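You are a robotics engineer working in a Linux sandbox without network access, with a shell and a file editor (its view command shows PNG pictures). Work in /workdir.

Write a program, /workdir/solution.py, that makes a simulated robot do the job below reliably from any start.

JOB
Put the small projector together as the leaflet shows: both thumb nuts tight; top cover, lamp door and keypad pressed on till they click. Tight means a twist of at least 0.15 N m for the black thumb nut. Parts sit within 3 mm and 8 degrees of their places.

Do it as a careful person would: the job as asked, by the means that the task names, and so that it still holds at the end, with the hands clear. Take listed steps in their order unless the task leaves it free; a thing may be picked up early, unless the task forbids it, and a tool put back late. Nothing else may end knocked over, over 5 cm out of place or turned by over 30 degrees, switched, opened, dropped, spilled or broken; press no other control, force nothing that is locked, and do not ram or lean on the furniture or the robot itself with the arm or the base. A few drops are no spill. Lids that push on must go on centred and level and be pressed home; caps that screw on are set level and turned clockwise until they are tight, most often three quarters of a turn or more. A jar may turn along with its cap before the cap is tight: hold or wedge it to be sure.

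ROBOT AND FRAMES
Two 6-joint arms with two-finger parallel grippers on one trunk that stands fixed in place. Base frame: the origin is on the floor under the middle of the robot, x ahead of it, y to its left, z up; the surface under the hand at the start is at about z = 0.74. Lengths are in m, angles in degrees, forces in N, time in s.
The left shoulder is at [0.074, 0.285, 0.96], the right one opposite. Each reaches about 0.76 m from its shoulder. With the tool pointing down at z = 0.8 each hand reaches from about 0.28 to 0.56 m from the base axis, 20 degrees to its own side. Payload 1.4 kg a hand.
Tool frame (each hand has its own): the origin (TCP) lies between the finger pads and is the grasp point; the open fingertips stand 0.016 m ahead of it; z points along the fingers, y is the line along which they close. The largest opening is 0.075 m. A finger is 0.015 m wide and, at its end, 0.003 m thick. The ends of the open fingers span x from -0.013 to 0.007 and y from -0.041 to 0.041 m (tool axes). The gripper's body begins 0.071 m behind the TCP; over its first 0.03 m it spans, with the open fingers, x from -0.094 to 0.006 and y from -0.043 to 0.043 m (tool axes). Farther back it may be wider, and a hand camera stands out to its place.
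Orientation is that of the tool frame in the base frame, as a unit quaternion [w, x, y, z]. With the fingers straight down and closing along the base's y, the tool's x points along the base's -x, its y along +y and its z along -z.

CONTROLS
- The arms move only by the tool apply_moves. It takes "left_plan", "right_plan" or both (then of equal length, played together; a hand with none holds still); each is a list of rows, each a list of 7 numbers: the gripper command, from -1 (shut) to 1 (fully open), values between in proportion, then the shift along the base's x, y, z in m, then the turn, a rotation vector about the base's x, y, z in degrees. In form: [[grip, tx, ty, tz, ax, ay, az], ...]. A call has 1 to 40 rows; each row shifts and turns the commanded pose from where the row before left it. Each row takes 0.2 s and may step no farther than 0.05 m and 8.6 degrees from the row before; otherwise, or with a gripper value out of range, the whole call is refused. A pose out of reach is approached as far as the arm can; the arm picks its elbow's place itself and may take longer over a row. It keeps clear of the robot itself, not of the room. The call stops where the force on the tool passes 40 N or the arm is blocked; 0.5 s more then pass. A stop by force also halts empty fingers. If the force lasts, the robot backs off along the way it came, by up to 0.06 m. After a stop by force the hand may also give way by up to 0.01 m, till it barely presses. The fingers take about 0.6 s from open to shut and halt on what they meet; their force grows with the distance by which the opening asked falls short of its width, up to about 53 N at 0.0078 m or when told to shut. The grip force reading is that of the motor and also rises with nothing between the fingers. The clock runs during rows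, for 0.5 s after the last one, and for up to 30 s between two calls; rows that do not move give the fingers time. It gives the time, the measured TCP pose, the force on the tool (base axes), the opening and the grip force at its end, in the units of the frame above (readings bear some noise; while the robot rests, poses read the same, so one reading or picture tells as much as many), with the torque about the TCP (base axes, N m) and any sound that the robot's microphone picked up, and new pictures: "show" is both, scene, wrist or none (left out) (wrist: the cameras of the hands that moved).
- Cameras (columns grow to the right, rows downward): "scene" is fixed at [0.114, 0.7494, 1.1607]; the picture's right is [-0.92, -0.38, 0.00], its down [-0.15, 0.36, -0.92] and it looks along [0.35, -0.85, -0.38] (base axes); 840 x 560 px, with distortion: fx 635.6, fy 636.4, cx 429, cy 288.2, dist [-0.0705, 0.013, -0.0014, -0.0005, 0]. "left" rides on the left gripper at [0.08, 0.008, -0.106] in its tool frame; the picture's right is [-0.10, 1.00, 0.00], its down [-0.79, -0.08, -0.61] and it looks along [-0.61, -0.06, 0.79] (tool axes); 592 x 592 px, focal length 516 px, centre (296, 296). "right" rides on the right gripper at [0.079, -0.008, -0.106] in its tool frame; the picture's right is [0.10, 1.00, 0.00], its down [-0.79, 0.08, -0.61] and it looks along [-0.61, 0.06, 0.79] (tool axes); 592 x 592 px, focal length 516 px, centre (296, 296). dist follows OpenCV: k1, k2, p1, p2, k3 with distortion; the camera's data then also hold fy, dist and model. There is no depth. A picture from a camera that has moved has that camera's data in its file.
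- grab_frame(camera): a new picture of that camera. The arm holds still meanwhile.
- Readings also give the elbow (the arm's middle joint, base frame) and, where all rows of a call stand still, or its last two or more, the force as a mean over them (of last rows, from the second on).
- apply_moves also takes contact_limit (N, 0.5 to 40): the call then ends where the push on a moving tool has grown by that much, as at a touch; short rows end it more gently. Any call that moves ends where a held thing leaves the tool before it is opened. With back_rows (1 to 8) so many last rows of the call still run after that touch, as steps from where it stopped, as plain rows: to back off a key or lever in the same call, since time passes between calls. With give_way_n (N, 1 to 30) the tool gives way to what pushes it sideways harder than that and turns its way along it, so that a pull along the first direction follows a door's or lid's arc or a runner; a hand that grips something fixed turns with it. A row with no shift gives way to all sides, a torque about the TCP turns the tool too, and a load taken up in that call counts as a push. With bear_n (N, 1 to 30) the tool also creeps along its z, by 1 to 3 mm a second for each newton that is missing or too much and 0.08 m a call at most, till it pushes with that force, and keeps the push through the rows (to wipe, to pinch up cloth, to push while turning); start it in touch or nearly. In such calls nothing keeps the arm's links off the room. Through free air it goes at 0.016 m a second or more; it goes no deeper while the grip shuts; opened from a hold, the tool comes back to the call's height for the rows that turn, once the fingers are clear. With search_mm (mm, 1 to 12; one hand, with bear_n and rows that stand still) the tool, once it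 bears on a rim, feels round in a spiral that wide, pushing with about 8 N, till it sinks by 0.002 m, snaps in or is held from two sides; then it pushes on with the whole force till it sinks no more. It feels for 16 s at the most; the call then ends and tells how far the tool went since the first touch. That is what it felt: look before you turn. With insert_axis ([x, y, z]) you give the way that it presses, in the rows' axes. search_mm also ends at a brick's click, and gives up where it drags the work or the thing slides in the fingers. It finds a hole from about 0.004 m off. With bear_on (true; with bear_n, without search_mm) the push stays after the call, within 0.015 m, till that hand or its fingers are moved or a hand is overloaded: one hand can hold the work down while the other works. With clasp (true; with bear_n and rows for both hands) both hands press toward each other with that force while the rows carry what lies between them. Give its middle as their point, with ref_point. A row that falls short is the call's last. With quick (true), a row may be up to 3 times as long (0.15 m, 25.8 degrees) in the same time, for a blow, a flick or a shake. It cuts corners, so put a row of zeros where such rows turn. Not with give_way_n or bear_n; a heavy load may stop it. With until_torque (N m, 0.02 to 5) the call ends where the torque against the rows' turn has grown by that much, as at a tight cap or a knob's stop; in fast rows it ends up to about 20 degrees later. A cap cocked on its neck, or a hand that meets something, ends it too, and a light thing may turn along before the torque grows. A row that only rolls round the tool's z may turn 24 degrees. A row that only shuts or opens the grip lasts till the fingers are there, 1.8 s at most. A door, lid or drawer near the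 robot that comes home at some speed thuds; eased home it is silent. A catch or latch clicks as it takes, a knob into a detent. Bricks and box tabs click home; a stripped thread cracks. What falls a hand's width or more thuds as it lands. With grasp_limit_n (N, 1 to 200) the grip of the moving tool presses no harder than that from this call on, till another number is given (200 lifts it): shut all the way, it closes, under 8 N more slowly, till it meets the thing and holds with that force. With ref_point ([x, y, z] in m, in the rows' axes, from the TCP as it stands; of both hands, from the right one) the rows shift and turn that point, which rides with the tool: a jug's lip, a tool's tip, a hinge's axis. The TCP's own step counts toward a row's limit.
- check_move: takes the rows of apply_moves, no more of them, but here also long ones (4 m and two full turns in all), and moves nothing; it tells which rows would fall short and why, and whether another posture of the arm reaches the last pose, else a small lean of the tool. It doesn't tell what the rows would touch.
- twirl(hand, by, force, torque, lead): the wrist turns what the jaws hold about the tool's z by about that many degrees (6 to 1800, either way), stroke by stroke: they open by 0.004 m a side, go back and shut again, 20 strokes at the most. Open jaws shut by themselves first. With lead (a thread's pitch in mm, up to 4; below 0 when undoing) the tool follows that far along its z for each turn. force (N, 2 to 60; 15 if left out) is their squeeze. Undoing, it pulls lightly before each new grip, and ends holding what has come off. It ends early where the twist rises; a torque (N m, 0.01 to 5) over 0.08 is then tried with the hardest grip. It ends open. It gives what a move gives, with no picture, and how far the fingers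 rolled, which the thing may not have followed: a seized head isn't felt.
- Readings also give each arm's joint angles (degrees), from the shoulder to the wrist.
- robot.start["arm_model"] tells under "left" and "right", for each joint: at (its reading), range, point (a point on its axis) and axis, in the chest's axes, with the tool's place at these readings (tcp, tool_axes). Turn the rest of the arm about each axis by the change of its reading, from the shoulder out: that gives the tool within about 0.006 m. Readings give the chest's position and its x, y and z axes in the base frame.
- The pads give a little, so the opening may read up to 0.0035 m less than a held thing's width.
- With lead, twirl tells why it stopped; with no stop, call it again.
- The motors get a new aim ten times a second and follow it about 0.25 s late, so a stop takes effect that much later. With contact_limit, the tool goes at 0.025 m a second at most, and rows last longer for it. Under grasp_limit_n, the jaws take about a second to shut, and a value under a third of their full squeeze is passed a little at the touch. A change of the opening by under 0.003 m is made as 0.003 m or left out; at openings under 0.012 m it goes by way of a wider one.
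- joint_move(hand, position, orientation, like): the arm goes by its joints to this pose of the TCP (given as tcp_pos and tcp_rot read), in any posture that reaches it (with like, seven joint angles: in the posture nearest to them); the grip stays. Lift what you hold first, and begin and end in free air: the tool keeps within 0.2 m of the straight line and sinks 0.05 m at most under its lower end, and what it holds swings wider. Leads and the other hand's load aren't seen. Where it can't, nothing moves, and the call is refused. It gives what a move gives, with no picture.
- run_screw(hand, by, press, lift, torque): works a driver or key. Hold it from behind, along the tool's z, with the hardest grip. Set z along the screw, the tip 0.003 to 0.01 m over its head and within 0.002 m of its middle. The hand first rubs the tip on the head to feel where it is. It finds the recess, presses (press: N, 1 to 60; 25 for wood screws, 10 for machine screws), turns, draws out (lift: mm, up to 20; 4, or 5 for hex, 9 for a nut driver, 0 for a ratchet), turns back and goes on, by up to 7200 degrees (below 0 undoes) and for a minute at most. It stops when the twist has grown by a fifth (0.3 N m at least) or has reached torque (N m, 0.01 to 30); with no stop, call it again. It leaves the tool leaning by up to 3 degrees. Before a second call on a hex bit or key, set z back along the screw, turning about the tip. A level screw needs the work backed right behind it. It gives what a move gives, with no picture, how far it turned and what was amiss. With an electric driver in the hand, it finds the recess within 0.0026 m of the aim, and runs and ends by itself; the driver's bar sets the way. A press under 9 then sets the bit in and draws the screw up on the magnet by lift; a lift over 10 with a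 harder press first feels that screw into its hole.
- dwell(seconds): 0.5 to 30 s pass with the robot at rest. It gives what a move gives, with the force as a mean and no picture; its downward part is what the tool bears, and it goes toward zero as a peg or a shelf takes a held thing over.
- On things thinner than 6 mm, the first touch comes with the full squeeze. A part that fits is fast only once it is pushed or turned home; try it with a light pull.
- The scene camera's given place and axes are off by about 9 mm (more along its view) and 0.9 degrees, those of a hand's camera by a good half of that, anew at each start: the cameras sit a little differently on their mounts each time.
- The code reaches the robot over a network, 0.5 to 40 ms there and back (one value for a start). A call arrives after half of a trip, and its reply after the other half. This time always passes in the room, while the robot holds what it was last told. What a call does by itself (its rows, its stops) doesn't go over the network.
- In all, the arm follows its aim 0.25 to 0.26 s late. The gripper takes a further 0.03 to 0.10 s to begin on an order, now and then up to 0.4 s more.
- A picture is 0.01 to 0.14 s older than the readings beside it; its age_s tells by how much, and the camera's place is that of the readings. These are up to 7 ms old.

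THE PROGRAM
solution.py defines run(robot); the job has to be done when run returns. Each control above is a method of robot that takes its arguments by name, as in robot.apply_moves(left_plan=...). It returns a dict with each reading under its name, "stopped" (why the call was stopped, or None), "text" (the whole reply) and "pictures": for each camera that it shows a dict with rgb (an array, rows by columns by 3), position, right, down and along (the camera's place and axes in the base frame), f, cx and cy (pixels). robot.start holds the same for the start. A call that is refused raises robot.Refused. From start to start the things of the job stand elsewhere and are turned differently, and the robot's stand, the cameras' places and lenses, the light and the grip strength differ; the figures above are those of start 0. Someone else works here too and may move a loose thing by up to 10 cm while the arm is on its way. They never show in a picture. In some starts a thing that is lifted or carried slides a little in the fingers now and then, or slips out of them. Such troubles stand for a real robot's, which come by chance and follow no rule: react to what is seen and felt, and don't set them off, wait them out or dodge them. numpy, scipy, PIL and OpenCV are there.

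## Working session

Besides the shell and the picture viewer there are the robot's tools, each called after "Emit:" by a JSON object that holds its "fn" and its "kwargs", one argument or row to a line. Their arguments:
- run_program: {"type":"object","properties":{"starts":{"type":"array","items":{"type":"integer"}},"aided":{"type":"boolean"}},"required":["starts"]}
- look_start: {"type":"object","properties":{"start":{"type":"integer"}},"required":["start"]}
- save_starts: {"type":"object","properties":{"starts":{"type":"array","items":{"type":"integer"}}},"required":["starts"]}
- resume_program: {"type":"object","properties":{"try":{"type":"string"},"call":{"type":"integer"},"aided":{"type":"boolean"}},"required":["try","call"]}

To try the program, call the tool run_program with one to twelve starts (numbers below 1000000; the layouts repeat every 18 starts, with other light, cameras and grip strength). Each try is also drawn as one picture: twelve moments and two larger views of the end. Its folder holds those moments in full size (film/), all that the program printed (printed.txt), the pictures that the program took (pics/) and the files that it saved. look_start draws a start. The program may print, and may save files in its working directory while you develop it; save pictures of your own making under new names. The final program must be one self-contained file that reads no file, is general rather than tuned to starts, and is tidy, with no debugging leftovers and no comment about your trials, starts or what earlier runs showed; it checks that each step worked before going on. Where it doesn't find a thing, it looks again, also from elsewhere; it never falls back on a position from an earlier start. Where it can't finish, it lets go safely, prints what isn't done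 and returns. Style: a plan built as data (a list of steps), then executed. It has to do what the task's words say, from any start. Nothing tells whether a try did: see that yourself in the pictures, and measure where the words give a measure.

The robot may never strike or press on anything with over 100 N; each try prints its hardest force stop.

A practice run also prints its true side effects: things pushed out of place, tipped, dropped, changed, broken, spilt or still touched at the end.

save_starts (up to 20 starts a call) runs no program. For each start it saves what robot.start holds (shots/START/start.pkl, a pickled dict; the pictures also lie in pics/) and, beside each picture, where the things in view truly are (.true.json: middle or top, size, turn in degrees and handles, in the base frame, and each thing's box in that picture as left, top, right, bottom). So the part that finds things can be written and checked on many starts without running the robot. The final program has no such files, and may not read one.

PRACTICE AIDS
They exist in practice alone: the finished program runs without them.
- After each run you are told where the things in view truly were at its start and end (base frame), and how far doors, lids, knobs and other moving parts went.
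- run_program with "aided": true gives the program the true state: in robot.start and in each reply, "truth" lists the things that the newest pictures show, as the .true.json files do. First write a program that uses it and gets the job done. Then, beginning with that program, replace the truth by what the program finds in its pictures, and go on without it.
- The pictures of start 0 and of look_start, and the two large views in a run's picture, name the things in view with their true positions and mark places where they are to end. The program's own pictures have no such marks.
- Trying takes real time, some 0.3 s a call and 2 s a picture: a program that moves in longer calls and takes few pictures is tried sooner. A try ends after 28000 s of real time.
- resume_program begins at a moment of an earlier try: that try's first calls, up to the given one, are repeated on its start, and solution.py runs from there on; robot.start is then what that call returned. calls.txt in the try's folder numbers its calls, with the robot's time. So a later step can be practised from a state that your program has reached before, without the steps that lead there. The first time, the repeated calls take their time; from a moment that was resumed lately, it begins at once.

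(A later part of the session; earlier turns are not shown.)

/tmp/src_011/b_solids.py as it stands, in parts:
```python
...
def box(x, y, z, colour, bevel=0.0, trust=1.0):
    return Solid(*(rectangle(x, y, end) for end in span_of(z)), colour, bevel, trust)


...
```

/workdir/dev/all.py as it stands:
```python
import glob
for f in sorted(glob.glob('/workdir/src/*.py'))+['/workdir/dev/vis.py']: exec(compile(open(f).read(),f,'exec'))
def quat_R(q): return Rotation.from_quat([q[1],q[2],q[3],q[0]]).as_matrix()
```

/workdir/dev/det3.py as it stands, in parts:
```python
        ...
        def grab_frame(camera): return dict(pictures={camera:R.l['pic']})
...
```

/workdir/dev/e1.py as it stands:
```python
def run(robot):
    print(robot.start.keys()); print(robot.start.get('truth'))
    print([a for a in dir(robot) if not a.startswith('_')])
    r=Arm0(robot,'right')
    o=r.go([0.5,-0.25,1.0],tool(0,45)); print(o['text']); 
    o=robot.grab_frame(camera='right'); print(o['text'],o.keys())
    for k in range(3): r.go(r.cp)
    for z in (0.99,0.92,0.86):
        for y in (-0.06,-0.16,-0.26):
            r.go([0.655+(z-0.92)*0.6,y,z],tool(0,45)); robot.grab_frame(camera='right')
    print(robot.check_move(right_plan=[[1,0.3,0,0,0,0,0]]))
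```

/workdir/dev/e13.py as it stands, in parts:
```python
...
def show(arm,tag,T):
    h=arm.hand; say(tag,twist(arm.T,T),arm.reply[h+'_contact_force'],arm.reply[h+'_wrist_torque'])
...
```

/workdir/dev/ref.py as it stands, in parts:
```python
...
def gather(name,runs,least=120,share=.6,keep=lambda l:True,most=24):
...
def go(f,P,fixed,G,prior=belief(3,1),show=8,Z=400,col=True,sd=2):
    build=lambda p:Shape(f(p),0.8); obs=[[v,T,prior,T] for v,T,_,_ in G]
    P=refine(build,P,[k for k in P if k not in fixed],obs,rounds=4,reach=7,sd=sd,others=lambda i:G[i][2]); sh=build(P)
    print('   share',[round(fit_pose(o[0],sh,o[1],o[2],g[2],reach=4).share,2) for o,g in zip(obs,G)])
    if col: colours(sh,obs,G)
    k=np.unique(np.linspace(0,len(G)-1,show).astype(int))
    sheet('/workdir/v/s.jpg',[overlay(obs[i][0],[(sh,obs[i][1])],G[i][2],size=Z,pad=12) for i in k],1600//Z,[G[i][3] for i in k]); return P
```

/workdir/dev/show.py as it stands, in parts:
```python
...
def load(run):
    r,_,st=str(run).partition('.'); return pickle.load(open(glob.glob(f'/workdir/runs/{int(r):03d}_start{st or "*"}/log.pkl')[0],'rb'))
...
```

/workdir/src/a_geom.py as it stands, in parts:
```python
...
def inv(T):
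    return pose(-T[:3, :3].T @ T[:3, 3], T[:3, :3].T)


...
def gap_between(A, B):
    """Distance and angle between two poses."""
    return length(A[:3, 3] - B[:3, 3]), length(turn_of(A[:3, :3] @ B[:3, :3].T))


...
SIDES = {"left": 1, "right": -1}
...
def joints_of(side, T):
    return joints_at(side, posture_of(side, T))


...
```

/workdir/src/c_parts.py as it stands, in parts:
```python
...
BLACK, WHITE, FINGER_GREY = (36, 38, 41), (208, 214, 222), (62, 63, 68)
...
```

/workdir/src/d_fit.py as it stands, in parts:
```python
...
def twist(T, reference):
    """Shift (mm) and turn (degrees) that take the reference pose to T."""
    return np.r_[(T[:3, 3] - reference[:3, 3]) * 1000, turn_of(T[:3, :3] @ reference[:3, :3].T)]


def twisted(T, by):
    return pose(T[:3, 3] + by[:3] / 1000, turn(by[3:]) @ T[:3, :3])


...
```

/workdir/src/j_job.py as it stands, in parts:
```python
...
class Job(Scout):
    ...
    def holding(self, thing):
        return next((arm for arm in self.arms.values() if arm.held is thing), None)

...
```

View /workdir/v/s.jpg

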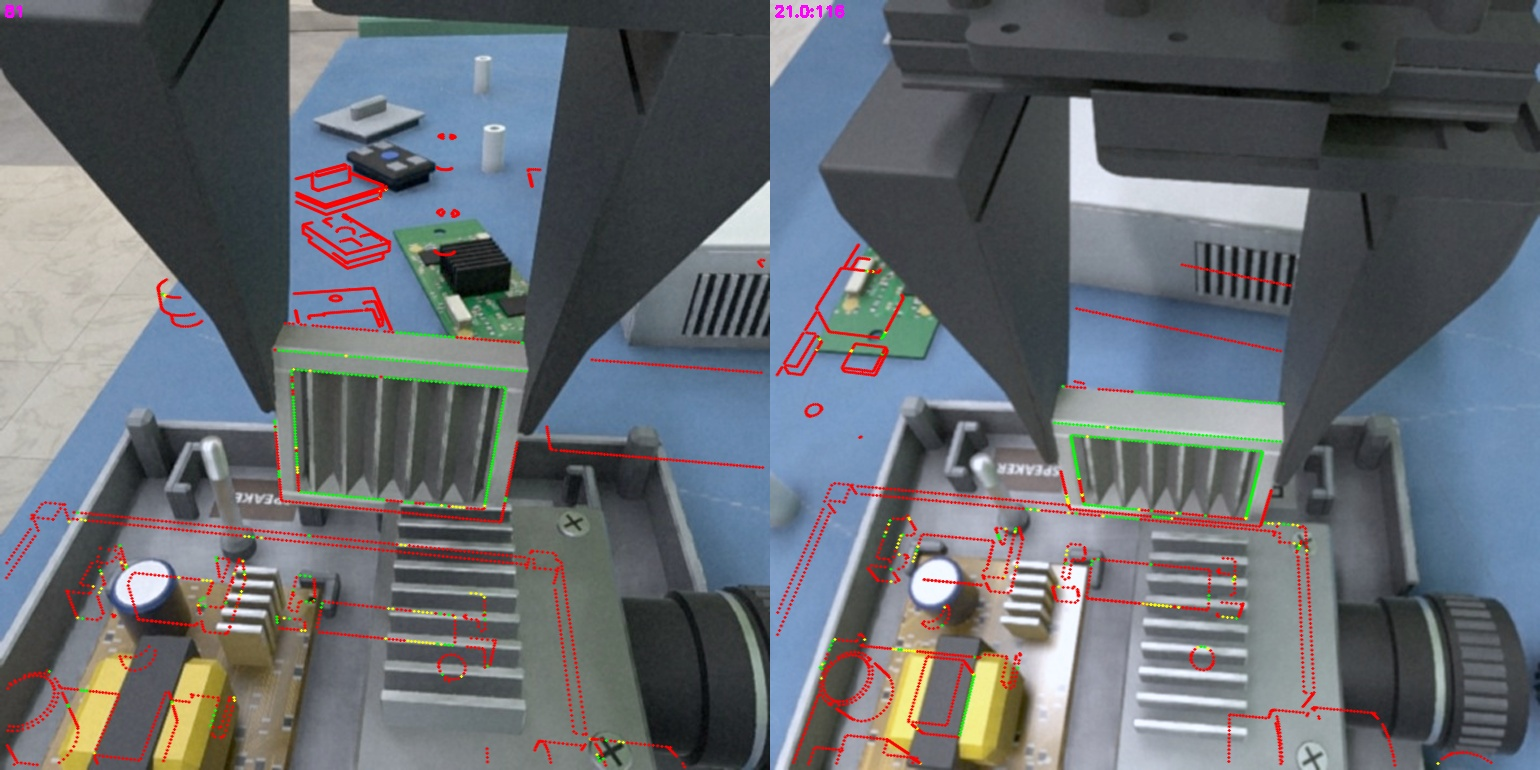

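```bash
cd /workdir; ls runs/021_start5/pics | grep json | tr '\n' ' ' | cut -c600-; echo; cat runs/021_start5/pics/34[6-9]*.json; cat > /tmp/a.py <<'E'
exec(open('/workdir/dev/show.py').read().split("if __name__")[0])
for run in ('21.0','21.5','21.2'):
    L=load(run); M=pickle.load(open(f'/workdir/runs/021_start{run[3:]}/moves.pkl','rb'))
    out=[]
    for i,l in enumerate(L):
        ms=[m for m in M if m['t']<=l['t']+1e-6 and m['side']==SIDES[l['hand']]]
        if not ms: continue
        m=ms[-1]; d=gap_between(m['read'],l['read'])
        if d[0]>0.0007: out.append((i,round(l['t']-m['t'],2),round(d[0]*1000,1),int(joints_of(m['side'],l['read'])[2]),round(gap_between(m['before'][1],m['read'])[0]*1000)))
    print(run,out)
E
python /tmp/a.py
```

```text
on 152_right.json 155_right.json 161_right.json 163_right.json 168_right.json 178_right.json 181_right.json 188_right.json 190_right.json 198_right.json 200_right.json 206_right.json 208_right.json 213_right.json 222_right.json 224_right.json 233_right.json 235_right.json 238_right.json 253_right.json 256_right.json 263_right.json 269_right.json 271_right.json 281_right.json 283_right.json 287_right.json 298_right.json 300_right.json 307_right.json 309_right.json 312_right.json 320_right.json 324_right.json 332_right.json 335_right.json 340_right.json 348_right.json 351_right.json 357_right.json 361_right.json 364_right.json 377_right.json 379_right.json 386_right.json 388_right.json 391_right.json 393_right.json 395_right.json 397_right.json 399_right.json 402_right.json 404_right.json 406_right.json 408_right.json 410_right.json 412_right.json 415_left.json 418_left.json 420_left.json 422_left.json 424_left.json 426_left.json 428_left.json 430_left.json 432_left.json 436_right.json 438_right.json 440_right.json 442_right.json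 444_right.json 446_right.json 448_right.json 450_right.json 453_right.json 455_right.json 457_right.json 460_left.json 463_right.json 470_right.json 

{"position": [0.399, -0.1792, 0.9083], "right": [-0.9922, -0.1245, -0.0083], "down": [-0.0972, 0.7298, 0.6767], "along": [-0.0781, 0.6723, -0.7362], "f": 516.0, "cx": 296.0, "cy": 296.0, "age_s": 0.091}21.0 [(2, 0.0, 0.9, 76, 160), (3, 0.0, 0.8, 72, 221), (7, 0.0, 0.8, 75, 257), (10, 0.0, 0.8, 59, 288), (11, 0.0, 0.7, 70, 158), (13, 0.0, 1.0, 56, 504), (15, 0.0, 0.8, 52, 377), (17, 0.0, 0.8, 106, 295), (19, 0.0, 0.9, 70, 138), (20, 0.0, 2.4, 105, 208), (21, 0.0, 0.8, 59, 349), (22, 0.0, 2.4, 81, 377), (23, 0.0, 2.2, 95, 210), (25, 0.0, 1.6, 65, 285), (28, 0.0, 0.9, 62, 226), (29, 0.0, 0.8, 68, 286), (32, 0.0, 0.8, 85, 442), (35, 0.0, 0.7, 80, 2), (39, 0.0, 0.8, 61, 340), (42, 0.0, 0.8, 117, 194), (43, 0.0, 0.7, 120, 7), (44, 0.0, 0.7, 52, 244), (47, 0.0, 0.8, 74, 472), (51, 0.0, 0.8, 92, 33), (58, 0.0, 0.8, 75, 432), (64, 0.0, 0.7, 94, 1), (65, 0.0, 1.0, 87, 16), (67, 0.0, 0.9, 99, 474), (69, 0.0, 0.9, 100, 2), (70, 0.0, 0.7, 131, 112), (72, 0.0, 0.7, 100, 100), (73, 0.0, 0.8, 103, 2), (74, 0.0, 1.1, 102, 3), (77, 0.0, 0.8, 82, 375), (82, 0.0, 0.8, 139, 132), (83, 0.0, 0.8, 91, 214), (88, 0.0, 0.7, 97, 190), (99, 0.0, 0.8, 83, 244), (105, 0.0, 0.7, 106, 231), (112, 0.0, 0.8, 140, 2), (115, 0.0, 0.8, 145, 18), (119, 0.0, 0.7, 85, 68), (122, 0.0, 0.7, 84, 285), (125, 0.0, 0.7, 76, 428), (127, 0.0, 0.7, 89, 150), (129, 0.0, 2.1, 108, 210), (130, 0.0, 1.8, 86, 264), (132, 0.0, 1.7, 62, 274), (133, 0.0, 2.3, 92, 154), (134, 0.0, 2.5, 88, 63), (135, 0.0, 2.3, 67, 406), (137, 0.0, 0.7, 75, 73), (146, 0.0, 0.8, 67, 233), (147, 0.0, 2.1, 78, 153)]
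21.5 [(7, 0.0, 1.1, 68, 402), (8, 0.0, 1.2, 93, 192), (9, 0.0, 0.8, 57, 254), (10, 0.0, 1.1, 91, 155), (11, 0.0, 1.0, 72, 254), (12, 0.0, 0.9, 64, 283), (13, 0.0, 1.1, 57, 258), (23, 0.0, 0.7, 67, 527), (34, 0.0, 1.1, 29, 48), (36, 0.0, 0.7, 51, 2), (75, 0.0, 1.0, 69, 4), (81, 0.0, 1.7, 29, 257), (93, 0.0, 1.6, 68, 195), (94, 0.0, 0.8, 73, 99), (95, 0.0, 2.0, 93, 139), (96, 0.0, 1.5, 65, 155), (97, 0.0, 0.8, 61, 287), (98, 0.0, 0.9, 68, 160), (99, 0.0, 1.4, 95, 285), (100, 0.0, 0.8, 56, 204), (101, 0.0, 1.0, 69, 286), (102, 0.0, 0.7, 92, 148), (113, 0.0, 1.6, 99, 85)]
21.2 [(3, 0.0, 1.0, 72, 293), (4, 0.0, 1.0, 72, 110), (5, 0.0, 1.4, 66, 278), (7, 0.0, 1.0, 82, 154), (11, 0.0, 1.6, 63, 532), (12, 0.0, 1.5, 63, 5), (13, 0.0, 1.6, 80, 291), (14, 0.0, 1.6, 83, 1), (27, 0.0, 0.8, 96, 288), (29, 0.0, 1.0, 57, 277), (38, 0.0, 0.8, 58, 271), (48, 0.0, 0.8, 115, 569), (50, 0.0, 0.7, 57, 12), (90, 0.0, 1.1, 47, 290), (99, 0.0, 0.7, 72, 6), (108, 0.0, 1.7, 83, 308), (109, 0.0, 1.9, 85, 5), (110, 0.0, 1.8, 49, 461), (111, 0.0, 2.1, 51, 7), (112, 0.0, 2.0, 52, 5), (113, 0.0, 1.7, 49, 5), (114, 0.0, 2.2, 55, 5), (115, 0.0, 2.1, 53, 2), (116, 0.0, 1.7, 58, 0), (131, 0.0, 0.7, 101, 5), (134, 0.0, 1.3, 100, 8), (136, 0.0, 0.8, 100, 10), (147, 0.0, 1.1, 101, 347), (148, 0.0, 1.2, 103, 8), (149, 0.0, 2.0, 62, 281), (150, 0.0, 1.9, 63, 7), (151, 0.0, 2.2, 63, 0), (152, 0.0, 2.2, 63, 1), (153, 0.0, 2.1, 61, 1), (154, 0.0, 1.7, 60, 5), (155, 0.0, 2.3, 61, 1), (156, 0.0, 2.5, 60, 6), (157, 0.0, 2.3, 61, 2), (158, 0.0, 2.4, 59, 5), (159, 0.0, 2.1, 61, 1), (160, 0.0, 2.1, 59, 5), (161, 0.0, 1.8, 63, 1), (162, 0.0, 2.1, 61, 6), (163, 0.0, 1.5, 63, 0), (164, 0.0, 2.5, 66, 1), (165, 0.0, 1.5, 80, 9), (166, 0.0, 1.9, 79, 5), (167, 0.0, 1.9, 79, 6), (168, 0.0, 1.7, 79, 6), (169, 0.0, 1.0, 80, 6), (170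, 0.0, 1.5, 79, 3), (171, 0.0, 1.7, 80, 5), (172, 0.0, 1.8, 80, 8), (173, 0.0, 1.4, 80, 4), (174, 0.0, 1.8, 80, 5), (177, 0.0, 1.3, 74, 195), (178, 0.0, 1.6, 75, 2), (179, 0.0, 1.2, 65, 156), (180, 0.0, 0.9, 63, 14), (181, 0.0, 1.2, 73, 177), (182, 0.0, 1.0, 63, 218), (183, 0.0, 1.4, 64, 12), (184, 0.0, 1.9, 49, 282), (185, 0.0, 2.0, 70, 10), (186, 0.0, 2.0, 71, 1), (200, 0.0, 0.8, 73, 2)]
```

```bash
cd /workdir; cat > /tmp/a.py <<'E'
exec(open('/workdir/dev/show.py').read().split("if __name__")[0])
np.set_printoptions(precision=2,suppress=True,linewidth=200)
for run in ('21.0','21.5','21.2','21.10'):
    L=load(run); M=pickle.load(open(f'/workdir/runs/021_start{run[3:]}/moves.pkl','rb'))
    for hand in SIDES:
        out=[];w=[]
        for i,l in enumerate(L):
            ms=[m for m in M if m['t']<=l['t']+1e-6 and m['side']==SIDES[l['hand']]]
            if not ms or l['hand']!=hand: continue
            m=ms[-1]; out.append(twist(inv(m['read'])@l['read'],np.eye(4))); w.append(twist(l['read'],m['read']))
        if out: print(run,hand,len(out),'tool',np.median(out,0),np.std(out,0),'world',np.median(w,0)[:3],np.std(w,0)[:3])
E
python /tmp/a.py; cat runs/021_start5/pics/000_left.json; python - <<'E'
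import pickle
s=pickle.load(open('/workdir/shots/5/start.pkl','rb')); print({k:v for k,v in s.items() if k not in('pictures','arm_model','text')})
E
sed -n 1,12p runs/021_start5/calls.txt; grep -l grab_frame dev/*.py
```

```text
21.0 left 20 tool [-0.73 -0.56  0.08  0.1   0.06  0.05] [1.02 0.63 0.22 0.08 0.07 0.06] world [0.71 0.57 0.06] [1.06 0.98 0.2 ]
21.0 right 131 tool [ 0.39 -0.33 -0.22  0.1  -0.02  0.  ] [0.16 0.2  0.2  0.09 0.1  0.05] world [-0.01 -0.29  0.14] [0.37 0.41 0.21]
21.5 left 21 tool [-0.51 -0.17 -0.31  0.    0.04 -0.04] [0.61 0.49 0.28 0.05 0.06 0.05] world [ 0.07 -0.11  0.45] [0.53 0.74 0.38]
21.5 right 95 tool [-0.08  0.17 -0.03 -0.09 -0.03 -0.04] [0.24 0.24 0.23 0.07 0.06 0.06] world [ 0.1  -0.02  0.06] [0.27 0.23 0.26]
21.2 left 62 tool [-1.36  0.67 -0.04  0.07 -0.13 -0.01] [1.18 0.58 0.25 0.09 0.09 0.05] world [ 0.16 -1.11  0.17] [0.86 0.93 0.25]
21.2 right 155 tool [ 0.12  0.26  0.02 -0.12 -0.04 -0.03] [0.23 0.19 0.2  0.1  0.08 0.06] world [-0.17 -0.02 -0.04] [0.25 0.28 0.21]
21.10 left 17 tool [ 0.06  0.49  0.16  0.05 -0.   -0.06] [0.99 0.61 0.3  0.06 0.06 0.04] world [-0.08 -0.09 -0.1 ] [0.91 0.88 0.17]
21.10 right 38 tool [ 0.15 -0.13  0.26 -0.02 -0.03  0.03] [0.17 0.2  0.23 0.06 0.06 0.05] world [ 0.05 -0.09 -0.28] [0.22 0.2  0.24]
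{"position": [0.2127, 0.1694, 1.0893], "right": [0.0985, 0.9951, -0.0056], "down": [0.787, -0.0745, 0.6124], "along": [0.6091, -0.0649, -0.7905], "f": 516.0, "cx": 296.0, "cy": 296.0, "age_s": 0.092}{'stopped': None, 'time_s': 0.0, 'left_tcp_pos': [0.2932, 0.1602, 0.9822], 'left_tcp_rot': [-0.001, 0.0, 1.0, -0.003], 'left_contact_force': [0.1, 0.1, 0.8], 'left_wrist_torque': [-0.02, -0.01, 0.02], 'left_opening': 0.075, 'left_grasp_force': 0.1, 'left_joint angles': [26.6, 8.3, 0.0, 95.3, 76.4, 89.7, 26.6], 'left_elbow': [0.112, 0.2739, 1.221], 'right_tcp_pos': [0.3398, -0.5107, 0.9562], 'right_tcp_rot': [0.002, 0.0, 1.0, -0.009], 'right_contact_force': [-0.6, 0.7, 0.3], 'right_wrist_torque': [-0.01, -0.01, 0.04], 'right_opening': 0.075, 'right_grasp_force': 0.0, 'right_joint angles': [-32.7, 24.8, 0.0, 79.6, 74.8, 90.9, -32.7], 'right_elbow': [0.17, -0.371, 1.2001], 'chest position': [-0.0001, 0.0, 0.9599], 'chest axes': [[1.0, 0.0, 0.0], [0.0, 1.0, 0.0], [0.0, 0.0, 1.0]]}
1 3.5 s apply_moves
2 5.4 s apply_moves
3 5.4 s grab_frame
4 6.0 s grab_frame
5 9.9 s apply_moves
6 9.9 s grab_frame
7 20.8 s apply_moves
8 20.8 s grab_frame
9 32.2 s apply_moves
10 32.2 s grab_frame
11 38.5 s apply_moves
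12 38.5 s grab_frame
dev/aided.py
dev/det3.py
dev/e1.py
dev/e10.py
dev/e11.py
dev/e12.py
dev/e13.py
dev/e14.py
dev/e2.py
dev/e3.py
dev/e5.py
dev/e6.py
dev/e7.py
dev/e9.py
dev/trace.py
```

```bash
cd /workdir; cat > /tmp/a.py <<'E'
exec(open('/workdir/dev/show.py').read().split("if __name__")[0])
from scipy.optimize import least_squares
np.set_printoptions(precision=2,suppress=True,linewidth=200)
for run in ('21.0','21.5','21.2','21.10'):
    L=load(run); M=pickle.load(open(f'/workdir/runs/021_start{run[3:]}/moves.pkl','rb'))
    for hand in SIDES:
        P=[]
        for i,l in enumerate(L):
            ms=[m for m in M if m['t']<=l['t']+1e-6 and m['side']==SIDES[l['hand']]]
            if not ms or l['hand']!=hand: continue
            P.append((ms[-1]['read'],l['read']))
        def res(x): return np.concatenate([twist(twisted(a,np.r_[x[:3],0,0,0])@twisted(np.eye(4),x[3:]),b)*(1,1,1,3,3,3) for a,b in P])
        r=least_squares(res,np.zeros(9),loss='soft_l1'); print(run,hand,r.x,r.fun.reshape(-1,6).std(0))
        if run=='21.2' and hand=='left':
            for a,b in P[::4]: print(joints_of(1,a).round(),twist(b,a),joints_of(1,b)-joints_of(1,a))
E
python /tmp/a.py; grep -n "grab_frame" dev/e1.py dev/e2.py dev/e7.py | cut -c1-200; grep -h -i "grab" runs/00[1-7]*/printed.txt | head -3 | cut -c1-400
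```

```text
21.0 left [-0.48  1.38  0.96 -0.5  -1.61  1.02  0.11  0.07  0.05] [0.14 0.17 0.14 0.15 0.19 0.17]
21.0 right [ 0.1  -0.03 -0.08  0.41 -0.3  -0.28  0.11  0.01  0.  ] [0.17 0.16 0.2  0.17 0.16 0.14]
21.5 left [-0.92  0.86  0.75 -1.1  -0.8   0.65  0.02  0.05 -0.05] [0.15 0.15 0.17 0.16 0.13 0.16]
21.5 right [ 0.17 -0.13 -0.23 -0.09  0.26 -0.27 -0.09 -0.02 -0.04] [0.17 0.18 0.26 0.16 0.15 0.17]
21.2 left [-0.67 -1.17  0.92 -0.59  1.16  0.81  0.06 -0.14 -0.02] [0.2  0.25 0.23 0.17 0.17 0.16]
[-5. 24. 73. 58. 91.  0.] [ 0.03 -0.97  0.09 -0.1   0.02 -0.08] [ 0.09  0.02 -0.05  0.06 -0.09  0.05]
[-34.  16.  82.  72.  88.   0.] [-0.99 -0.06  0.02  0.05 -0.01  0.1 ] [-0.07 -0.24  0.3  -0.1   0.04  0.03]
[ -7.  49.  84.  48.  88. -80.] [ 0.79 -1.39  0.08 -0.23  0.04 -0.04] [ 0.11  0.15 -0.34  0.26 -0.23  0.06]
[ 47.  59.  53.  60.  81. -41.] [ 0.76 -1.9   0.17 -0.29  0.2   0.  ] [-0.03  0.54 -1.06  0.45 -0.35  0.02]
[ 46.  59.  55.  57.  78. -42.] [ 0.37 -2.02  0.31 -0.22  0.15  0.02] [ 0.04  0.47 -0.96  0.41 -0.25  0.11]
[ 45.  51.  63.  64.  87. -58.] [ 0.2  -2.01  0.15 -0.24  0.05 -0.11] [ 0.08  0.25 -0.53  0.15 -0.21 -0.02]
[ 46.  55.  62.  63.  88. -58.] [ 0.29 -2.03  0.21 -0.15  0.23 -0.02] [ 0.05  0.51 -1.03  0.58 -0.27  0.03]
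[ 46.  55.  62.  63.  87. -59.] [ 0.15 -2.3   0.42 -0.25  0.19  0.07] [ 0.06  0.41 -0.91  0.45 -0.32  0.13]
[ 45.  54.  64.  63.  87. -59.] [ 0.3  -1.82 -0.12 -0.23  0.19  0.03] [ 0.02  0.38 -0.72  0.31 -0.29  0.05]
[ 36.  45.  80.  54.  87. 102.] [-1.46 -0.17 -0.02  0.17 -0.01 -0.01] [ 0.18 -0.16  0.25 -0.    0.15  0.17]
[ 36.  46.  80.  54.  87. 102.] [-1.    0.29  0.    0.11 -0.06  0.13] [ 0.09 -0.24  0.4  -0.16  0.12  0.22]
[ 36.  46.  80.  54.  87. 102.] [-1.42  0.04  0.06  0.08  0.01 -0.01] [ 0.13 -0.22  0.37 -0.1   0.06  0.12]
[-18.  48.  75.  39.  60. -58.] [ 0.55 -1.1   0.28 -0.17  0.18 -0.03] [ 0.11  0.22 -0.48  0.43 -0.07  0.13]
[12. 22. 73. 79. 96. 58.] [-1.13 -0.04  0.22  0.1   0.01  0.01] [ 0.08 -0.23  0.26  0.01  0.1   0.09]
[ 47.  47.  71.  52.  79. -41.] [ 0.41 -1.84  0.65 -0.15  0.1  -0.01] [ 0.05  0.32 -0.73  0.35 -0.16  0.07]
[27. 48. 80. 51. 87. 13.] [-0.02 -0.38  0.   -0.08 -0.07 -0.01] [ 0.03 -0.06  0.1  -0.14 -0.04  0.02]
21.2 right [-0.05  0.   -0.07  0.09  0.26 -0.05 -0.12 -0.04 -0.04] [0.19 0.22 0.2  0.17 0.17 0.16]
21.10 left [ 0.12 -1.33  0.62 -0.04  1.43  0.78  0.04  0.   -0.06] [0.19 0.16 0.17 0.13 0.16 0.1 ]
21.10 right [ 0.04 -0.01 -0.09  0.14 -0.12  0.11 -0.02 -0.03  0.03] [0.19 0.18 0.23 0.17 0.16 0.16]
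dev/e1.py:6:    o=robot.grab_frame(camera='right'); print(o['text'],o.keys())
dev/e1.py:10:            r.go([0.655+(z-0.92)*0.6,y,z],tool(0,45)); robot.grab_frame(camera='right')
dev/e2.py:20:        g=robot.grab_frame(camera=h); pic=g['pictures'][h]
dev/e7.py:19:        tr=true_poses(robot.grab_frame(camera='scene')['truth'])
dev/e7.py:39:        cost,g,S=min(opts,key=lambda o:o[0]); print(n,'cost %.1f'%cost,'tilt',g.tilt,'w',g.width,'t',robot.grab_frame and a.reply['time_s'])
```

```bash
cd /workdir; cp solution.py /tmp/sol21.py
cat > solution.py <<'E'
import numpy as np, cv2
def run(robot):
    s=robot.start; print(s['time_s'],s['right_tcp_pos'],s['right_joint angles'],s['text'][:300])
    ims=[]
    for k in range(3):
        o=robot.grab_frame(camera='right'); p=o['pictures']['right']
        if k==0: print(list(o.keys()),o['text'][:600])
        print(o.get('time_s'),p['position'],p.get('age_s')); ims.append(cv2.resize(np.asarray(p['rgb'])[...,::-1],(400,400)))
        o=robot.dwell(seconds=0.5); print(o['time_s'],o['right_tcp_pos'],o['right_joint angles'])
    cv2.imwrite('three.jpg',np.hstack(ims))
E
```

```text
(no output)
```

Emit:
{"fn": "resume_program", "kwargs": {
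  "try": "021_start5",
  "call": 346
}}

```text
start 5: the program ran to its end; ended at 591 s after 6 calls; force stops 0; side effects: mini filter is still touched; picture: runs/022_start5/film.png
truly, at the start (base frame, m): projector bottom case middle [0.545, 0.0, 0.764], turned -90.0 degrees; optical unit middle [0.686, 0.002, 0.761], turned 25.0 degrees; colour wheel cassette middle [0.42, -0.27, 0.771], turned 1.0 degrees; lamp cartridge middle [0.648, -0.417, 0.764], turned -163.0 degrees; exhaust fan middle [0.549, -0.408, 0.765], turned -81.0 degrees; lamp blower middle [0.532, -0.267, 0.748], turned 179.0 degrees; ballast card middle [0.436, -0.477, 0.758], turned -96.0 degrees; mains board middle [0.409, -0.092, 0.752], turned -75.0 degrees; small loudspeaker middle [0.699, -0.139, 0.755], turned 28.0 degrees; pleated filter middle [0.417, -0.186, 0.769], turned 1.0 degrees; video board middle [0.449, 0.2, 0.748], turned -71.0 degrees; board spacer middle [0.414, 0.064, 0.752], turned 154.0 degrees; board spacer middle [0.487, 0.323, 0.752], turned -93.0 degrees; black thumb nut middle [0.515, -0.143, 0.749], turned 163.0 degrees; black thumb nut middle [0.364, 0.218, 0.749], turned -112.0 degrees; projector top cover middle [0.609, 0.252, 0.761], turned -89.0 degrees
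truly, at the end (base frame, m): projector bottom case middle [0.455, -0.036, 0.764], turned 91.0 degrees; optical unit middle [0.501, 0.0, 0.769], turned 91.0 degrees; mains board middle [0.418, -0.017, 0.76], turned 91.0 degrees; small loudspeaker middle [0.699, -0.139, 0.755], turned 28.0 degrees; pleated filter middle [0.474, 0.047, 0.816], turned 1.0 degrees; video board middle [0.477, 0.188, 0.748], turned -71.0 degrees; board spacer middle [0.48, 0.481, 0.752], turned 156.0 degrees; board spacer middle [0.487, 0.323, 0.752], turned -93.0 degrees; black thumb nut middle [0.364, 0.218, 0.749], turned -112.0 degrees; projector top cover middle [0.609, 0.252, 0.761], turned -89.0 degrees; lamp door middle [0.404, 0.398, 0.749], turned 52.0 degrees; keypad middle [0.428, 0.311, 0.746], turned -47.0 degrees; slotted module holder middle [0.42, -0.27, 0.748], turned -88.0 degrees; small projector leaflet middle [0.861, -0.046, 0.873], turned -94.0 degrees
587.5 [0.4791, 0.0599, 0.8509] [39.2, 67.6, 0.0, 28.8, 68.0, 73.7, -50.4] time_s: 587.5
left_tcp_pos: [0.3026, 0.5587, 0.9571]
left_tcp_rot: [0.024, -0.343, 0.939, 0.007]
left_contact_force: [-0.2, -0.8, 0.8]
left_wrist_torque: [0.02, -0.02, 0.0]
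left_opening: 0.075
left_grasp_force: 0.0
left_joint angles: [-46.3, 25.7, 0.0, 77.8, 73.8, 89.5, -6.2]
left_elbow: [0.1528, 0.
['stopped', 'text', 'taken', 'pictures'] taken
None [ 0.4875 -0.0541  0.9188] 0.102
588.6 [0.4777, 0.0587, 0.8477] [39.2, 67.8, 0.0, 29.2, 68.1, 73.7, -50.4]
None [ 0.4866 -0.0547  0.9166] 0.106
589.7 [0.4778, 0.0587, 0.8477] [39.2, 67.8, 0.0, 29.2, 68.1, 73.7, -50.4]
None [ 0.4866 -0.0547  0.9166] 0.089
590.7 [0.4778, 0.0587, 0.8478] [39.2, 67.8, 0.0, 29.1, 68.1, 73.7, -50.4]
```

```bash
cd /workdir; ls runs/022_start5 runs/022_start5/pics; python - <<'E'
import cv2,pickle,numpy as np
L=pickle.load(open('/workdir/runs/021_start5/log.pkl','rb')); a=cv2.resize(cv2.imdecode(L[81]['jpg'],1)[...,::-1],(400,400))
cv2.imwrite('v/s.jpg',np.hstack([a,cv2.imread('runs/022_start5/three.jpg')]))
E
```

```text
runs/022_start5:
calls.txt
film
film.png
pics
printed.txt
solution.py
three.jpg

runs/022_start5/pics:
389_right.json
389_right.png
391_right.json
391_right.png
393_right.json
393_right.png
```

View /workdir/v/s.jpg

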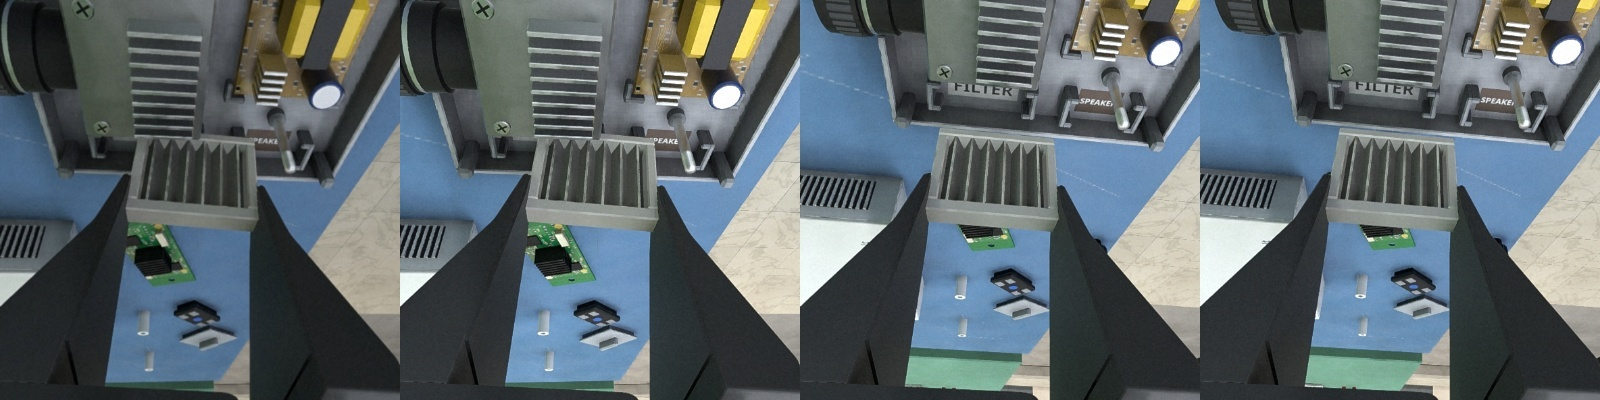

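```bash
cd /workdir; cat dev/ref.py dev/vis.py dev/all.py; grep -n "filter" runs/021_start2/trace.txt | cut -c1-140 | sed -n 1,14p
```

```text
# refine a kind's model on logged pictures
exec(open('/workdir/dev/show.py').read().split("if __name__")[0])
import functools
load=functools.cache(load)
def gather(name,runs,least=120,share=.6,keep=lambda l:True,most=24):
    out=[]
    for r in runs:
        for i,l in enumerate(load(r)):
            for n in l['things']:
                if n.split()[0]!=name or not keep(l): continue
                v=view_of(l); it=items_of(l); sh,T=it.pop(n); it.pop('leaflet',0); oth=list(it.values())
                if not v.inside(v.project(carry(T,KINDS[name].middle)),-150)[0] or length(T[:3,3]-v.camera[:3,3])>.36: continue
                f=fit_pose(v,sh,T,belief(2,1),oth,7)
                if f.count>=least and f.share>share: out.append((v,f.T,oth,f'{r}/{i}'))
    return [out[k] for k in np.unique(np.linspace(0,len(out)-1,most).astype(int))]
def colours(shape,obs,G):
    out={}
    for (v,T,_,_),g0 in zip(obs,G):
        px=v.project(carry(T,shape.corners)); lo=np.maximum(px.min(0),0).astype(int);hi=np.minimum(px.max(0),(591,470)).astype(int)
        g=np.mgrid[lo[0]:hi[0]:3,lo[1]:hi[1]:3].reshape(2,-1).T
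        d,th,f,c=v.draw(g,[(shape,T)]+g0[2]+v.fingers); m=th==0
        up=shape.normals[f[m]]@T[2,:3]; col=v.rgb[g[m,1],g[m,0]]
        for o in np.unique(shape.owner[f[m]]):
            for top in (1,0): out.setdefault((o,top),[]).extend(col[(shape.owner[f[m]]==o)&((up>.5)==top)])
    print('   '+' '.join(f'{o}{"t" if t else "s"}:'+','.join(str(int(x)) for x in np.median(c,0)) for (o,t),c in sorted(out.items()) if len(c)>25))
def go(f,P,fixed,G,prior=belief(3,1),show=8,Z=400,col=True,sd=2):
    build=lambda p:Shape(f(p),0.8); obs=[[v,T,prior,T] for v,T,_,_ in G]
    P=refine(build,P,[k for k in P if k not in fixed],obs,rounds=4,reach=7,sd=sd,others=lambda i:G[i][2]); sh=build(P)
    print('   share',[round(fit_pose(o[0],sh,o[1],o[2],g[2],reach=4).share,2) for o,g in zip(obs,G)])
    if col: colours(sh,obs,G)
    k=np.unique(np.linspace(0,len(G)-1,show).astype(int))
    sheet('/workdir/v/s.jpg',[overlay(obs[i][0],[(sh,obs[i][1])],G[i][2],size=Z,pad=12) for i in k],1600//Z,[G[i][3] for i in k]); return P
import pickle,sys,time
np.set_printoptions(precision=2,suppress=True,linewidth=170)
def camT(pic): return pose(pic['position'],Rotation.from_matrix(np.array([pic['right'],pic['down'],pic['along']]).T).as_matrix())
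def overlay(view,items,others=(),crop=True,zoom=2,pad=25,flip=True,box_=None,size=None,gamma=0.8):
    im=(255*np.clip(view.rgb/255,0,1)**gamma).astype(np.uint8)[:,:,::-1]
    os_=[Outline(view,s,T,[o for o in list(others)+list(items) if o[1] is not T],most=3000) for s,T in items]
    pts=np.vstack([o.spots for o in os_]+[np.zeros((0,2))])
    lo=np.zeros(2,int);hi=np.array(view.size)
    if crop and len(pts): lo=np.maximum(pts.min(0)-pad,0).astype(int);hi=np.minimum(pts.max(0)+pad,view.size).astype(int)
    if box_ is not None: lo,hi=np.array(box_[:2]),np.array(box_[2:])
    if size: zoom=size/max(hi-lo)
    im=cv2.resize(im[lo[1]:hi[1],lo[0]:hi[0]],None,fx=zoom,fy=zoom,interpolation=cv2.INTER_CUBIC)
    for o in os_:
        if not len(o): continue
        o.search(4); m=np.abs(o.found)+9*(o.quality<0.15); m=m.min(1)
        for p,mm in zip(o.spots,m):
            cv2.circle(im,tuple(int(v) for v in ((p-lo+0.5)*zoom-0.5)*16),14,(0,255,0) if mm<0.8 else (0,255,255) if mm<1.8 else (0,0,255),-1,cv2.LINE_AA,4)
    return im[::-1,::-1].copy() if flip else im
def sheet(path,ims,cols,labels=None):
    H=max(i.shape[0] for i in ims);W=max(i.shape[1] for i in ims)
    ims=[cv2.copyMakeBorder(i,0,H-i.shape[0],0,W-i.shape[1],0) for i in ims]
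    for i,l in zip(ims,labels or []): cv2.putText(i,str(l),(4,16),0,0.5,(255,0,255),2)
    while len(ims)%cols: ims.append(np.zeros_like(ims[0]))
    cv2.imwrite(path,np.vstack([np.hstack(ims[i:i+cols]) for i in range(0,len(ims),cols)]))
def refine(build,params,free,obs,rounds=3,reach=6,sd=2.0,others=lambda i:(),each=False):
    """obs: list of [view,T,prior,expected]; fits params (dict) and poses together"""
    p0=dict(params)
    for r in range(rounds):
        n=len(free)
        H=np.zeros((n+6*len(obs),)*2);data=[]
        for i,(view,T,prior,exp) in enumerate(obs):
            if i==0 or each:
                bb=(lambda p:build(p,i)) if each else build
                shape=bb(params); dv=[(bb({**params,k:params[k]+0.01}).corners-shape.corners)/0.01 for k in free]
            o=Outline(view,shape,T,others(i),most=2500); o.search(reach if r<rounds-1 else 3)
            D=np.zeros((len(o),3,n))
            for si in np.unique(o.solid):
                m=o.solid==si; a=shape.starts[si]; c=shape.solids[si].corners
                X=np.c_[c-c.mean(0),np.ones(len(c))]; W=np.c_[o.points[m]-c.mean(0),np.ones(m.sum())]@np.linalg.pinv(X)
                for j in range(n): D[m,:,j]=W@dv[j][a:a+len(c)]
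            data.append((o,o.points.copy(),D))
        dp=np.zeros(n)
        for spread in ((3,2,2,1.5,1) if r<rounds-1 else (1.5,1,1)):
            H[:]=0;g=np.zeros(len(H))
            for i,((view,T,prior,exp),(o,P,D)) in enumerate(zip(obs,data)):
                o.points=P+D@dp; R=view.camera[:3,:3]
                miss,w,seen,sl=o.misses(inv(view.camera)@T,spread); sl=sl@R.T
                J=np.c_[np.einsum('nc,ncj->nj',sl@T[:3,:3],D),sl/1000,np.radians(np.cross(carry(view.camera,seen)-T[:3,3],sl))]
                ix=np.r_[0:n,n+6*i:n+6*i+6]; H[np.ix_(ix,ix)]+=(J.T*w)@J; g[ix]+=(J.T*w)@miss
                jx=ix[n:]; H[np.ix_(jx,jx)]+=prior; g[jx]-=prior@twist(T,exp)
            H[range(n),range(n)]+=1/sd**2; g[:n]-=(np.array([params[k]-p0[k] for k in free])+dp)/sd**2
            x=np.linalg.solve(H,g); dp+=x[:n]
            for i,ob in enumerate(obs): ob[1]=twisted(ob[1],x[n+6*i:n+6*i+6])
        params={**params,**{k:params[k]+dp[j] for j,k in enumerate(free)}}
    s=np.sqrt(np.diag(np.linalg.inv(H)))[:n]
    print('  '.join(f'{k}={params[k]:.2f}'+(f'({s[j]:.1f})' if s[j]>0.1 else '') for j,k in enumerate(free)))
    return params
import glob
for f in sorted(glob.glob('/workdir/src/*.py'))+['/workdir/dev/vis.py']: exec(compile(open(f).read(),f,'exec'))
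def quat_R(q): return Rotation.from_quat([q[1],q[2],q[3],q[0]]).as_matrix()
10:  65.3     scan#8 right case:2.5 mains:2.0 ballast:1.2 spacer 2:1.7 holder:2.4 wheel:1.4 blower:2.6 filter:1.7 speaker:1.6 lamp:2.4 | mis
12:  76.5     scan#10 right case:2.5 spacer 1:1.9 mains:2.0 spacer 2:1.7 optics:2.0 fan:1.8 keypad:2.4 holder:2.4 wheel:1.4 nut 1:2.0 door:2
13:  76.5   CHART [] {'case': (547, -106, 740, -91, 0), 'cover': (690, 136, 740, -81, 0), 'holder': (446, -363, 740, 2, 0), 'leaflet': (800,
61: 203.7     see#27 case 0.92/155 d0.5,0.1 | holder 0.93/530 s9 d1.0,0.2 | mains 0.83/340 s9 d0.7,0.1 | fan 0.93/217 d0.1,0.1 | filter 0.94
65: 210.5     see#28 wheel 0.94/344 d0.7,0.7 | holder 0.93/380 d1.3,0.2 | mains 0.92/236 d0.2,0.0 | fan 0.96/92 s12 d0.7,0.2 | filter 0.97/3
144: 378.0     see#55 case 0.98/674 d0.7,0.2 | holder 0.80/611 d1.3,0.2 | mains 0.80/544 d0.1,0.0 | fan 0.90/282 d0.9,0.3 | filter 0.71/401 
148: 384.7     see#56 fan 0.91/236 d0.8,0.5 | case 0.94/433 d1.3,0.1 | holder 0.83/178 d0.5,0.1 | mains 0.95/70 d0.5,0.1 | filter 0.62/360 d
239: 624.7 STEP 9 fit the filter call 386
240: 624.7   PICK filter right at [ 443.6 -278.4] tilt 18 w 50
241: 627.7     see#88 case 0.83/270 d0.9,0.1 | holder 0.85/187 d0.7,0.1 | door 0.91/383 d0.2,0.0 | filter 0.75/410 d0.8,0.2 | keypad 0.93/12
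245: 636.5     see#89 filter 0.74/397 d0.4,2.3 | case 0.87/195 d0.3,0.0 | holder 0.85/290 s12 d1.2,0.2 | door 1.00/45 d0.2,0.0 | keypad 0.91
246: 636.5   INSERT filter right tilt 16
247: 640.5     see#90 filter 0.79/426 d0.4,0.7 | case 0.92/811 d0.6,0.0 | cover 1.00/192 d0.3,0.1 | video 0.96/469 d0.5,0.1 | door 0.99/121 
249: 645.5     see#91 filter 0.65/428 d0.6,0.8 | case 0.85/613 d0.9,0.1 | cover 1.00/65 d0.7,0.1 | video 0.94/305 d0.7,0.1 | door 0.78/337 d
```

```bash
cd /workdir; cat > /tmp/a.py <<'E'
exec(open('/workdir/dev/ref.py').read())
G=gather('filter',['21.0','21.2','21.5','21.10'],share=.55,most=30)
def f(p): return [box(p['a'],p['b'],(0,p['h']),WHITE,p['v']),box(p['ia'],p['b']+.1,(p['z0'],p['z1']),(140,143,135))]
go(f,dict(a=25,b=5,h=42,v=.4,ia=20.7,z0=4,z1=37.8),('v','a'),G,show=8)
E
python /tmp/a.py
```

```text
b=5.10  h=42.34(0.1)  ia=20.77  z0=4.85  z1=38.32(0.1)
   share [0.79, 0.73, 0.78, 0.75, 0.73, 0.91, 0.78, 0.79, 0.89, 0.98, 0.88, 0.91, 0.91, 0.93, 0.96, 0.87, 0.82, 0.8, 0.82, 0.75, 0.78, 0.72, 0.7, 0.87, 0.81, 0.72, 0.78, 0.84, 0.6, 0.97]
   0s:135,140,144 0t:158,162,165 1s:73,74,74 1t:101,106,108
```

View /workdir/v/s.jpg

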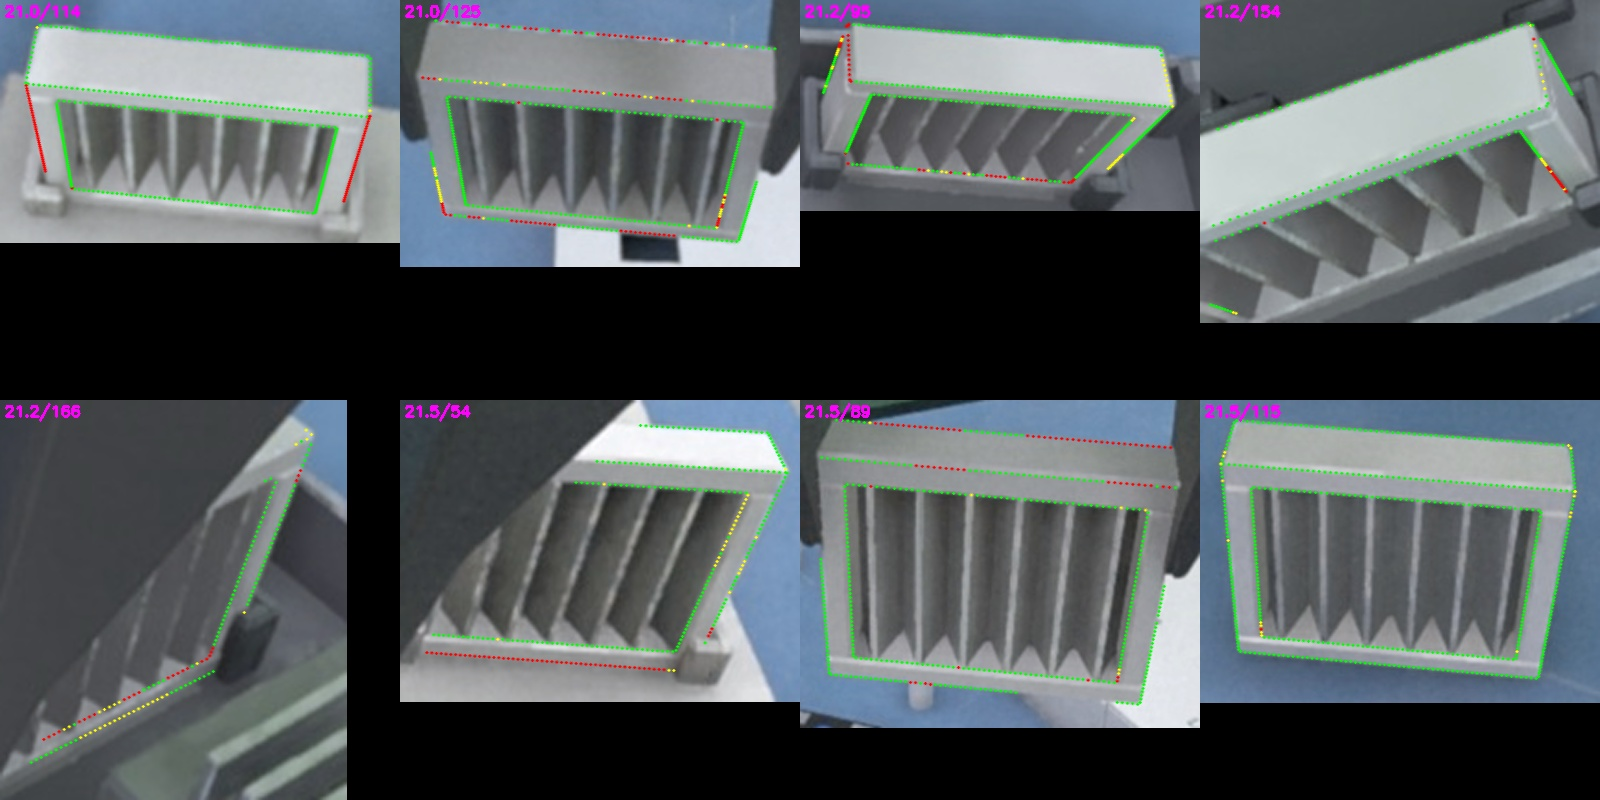

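```bash
cd /workdir; grep "scan#" runs/021_start0/trace.txt | head -33 | grep -n "filter\|holder" | cut -c1-200 | head -12; python dev/show.py 21.0 2 3 4 12 -z=1.3 -c=2 -box='(0,0,592,470)'
```

```text
2:  22.3     scan#1 right case:2.3 spacer 2:1.8 video:2.2 keypad:1.8 nut 1:1.7 filter:1.2 speaker:1.8 nut 2:1.6 | missing 6
13: 101.8     scan#12 right mains:1.8 ballast:1.3 optics:1.9 holder:2.3 filter:1.6 lamp:2.2 | missing 1
17: 129.2     scan#16 right holder:2.3 lamp:2.2 | missing 1
18: 144.3     scan#17 right case:2.3 ballast:1.3 spacer 2:1.8 optics:1.9 keypad:1.8 holder:2.3 | missing 1
31: 239.2     scan#30 right holder:2.3 optics:1.9 mains:1.8 lamp:2.2 | missing 1
33: 285.4     scan#36 right case:2.3 mains:1.8 ballast:1.3 optics:1.9 fan:1.8 holder:2.3 wheel:1.6 blower:2.7 speaker:1.8 lamp:2.2 | missing 0
```

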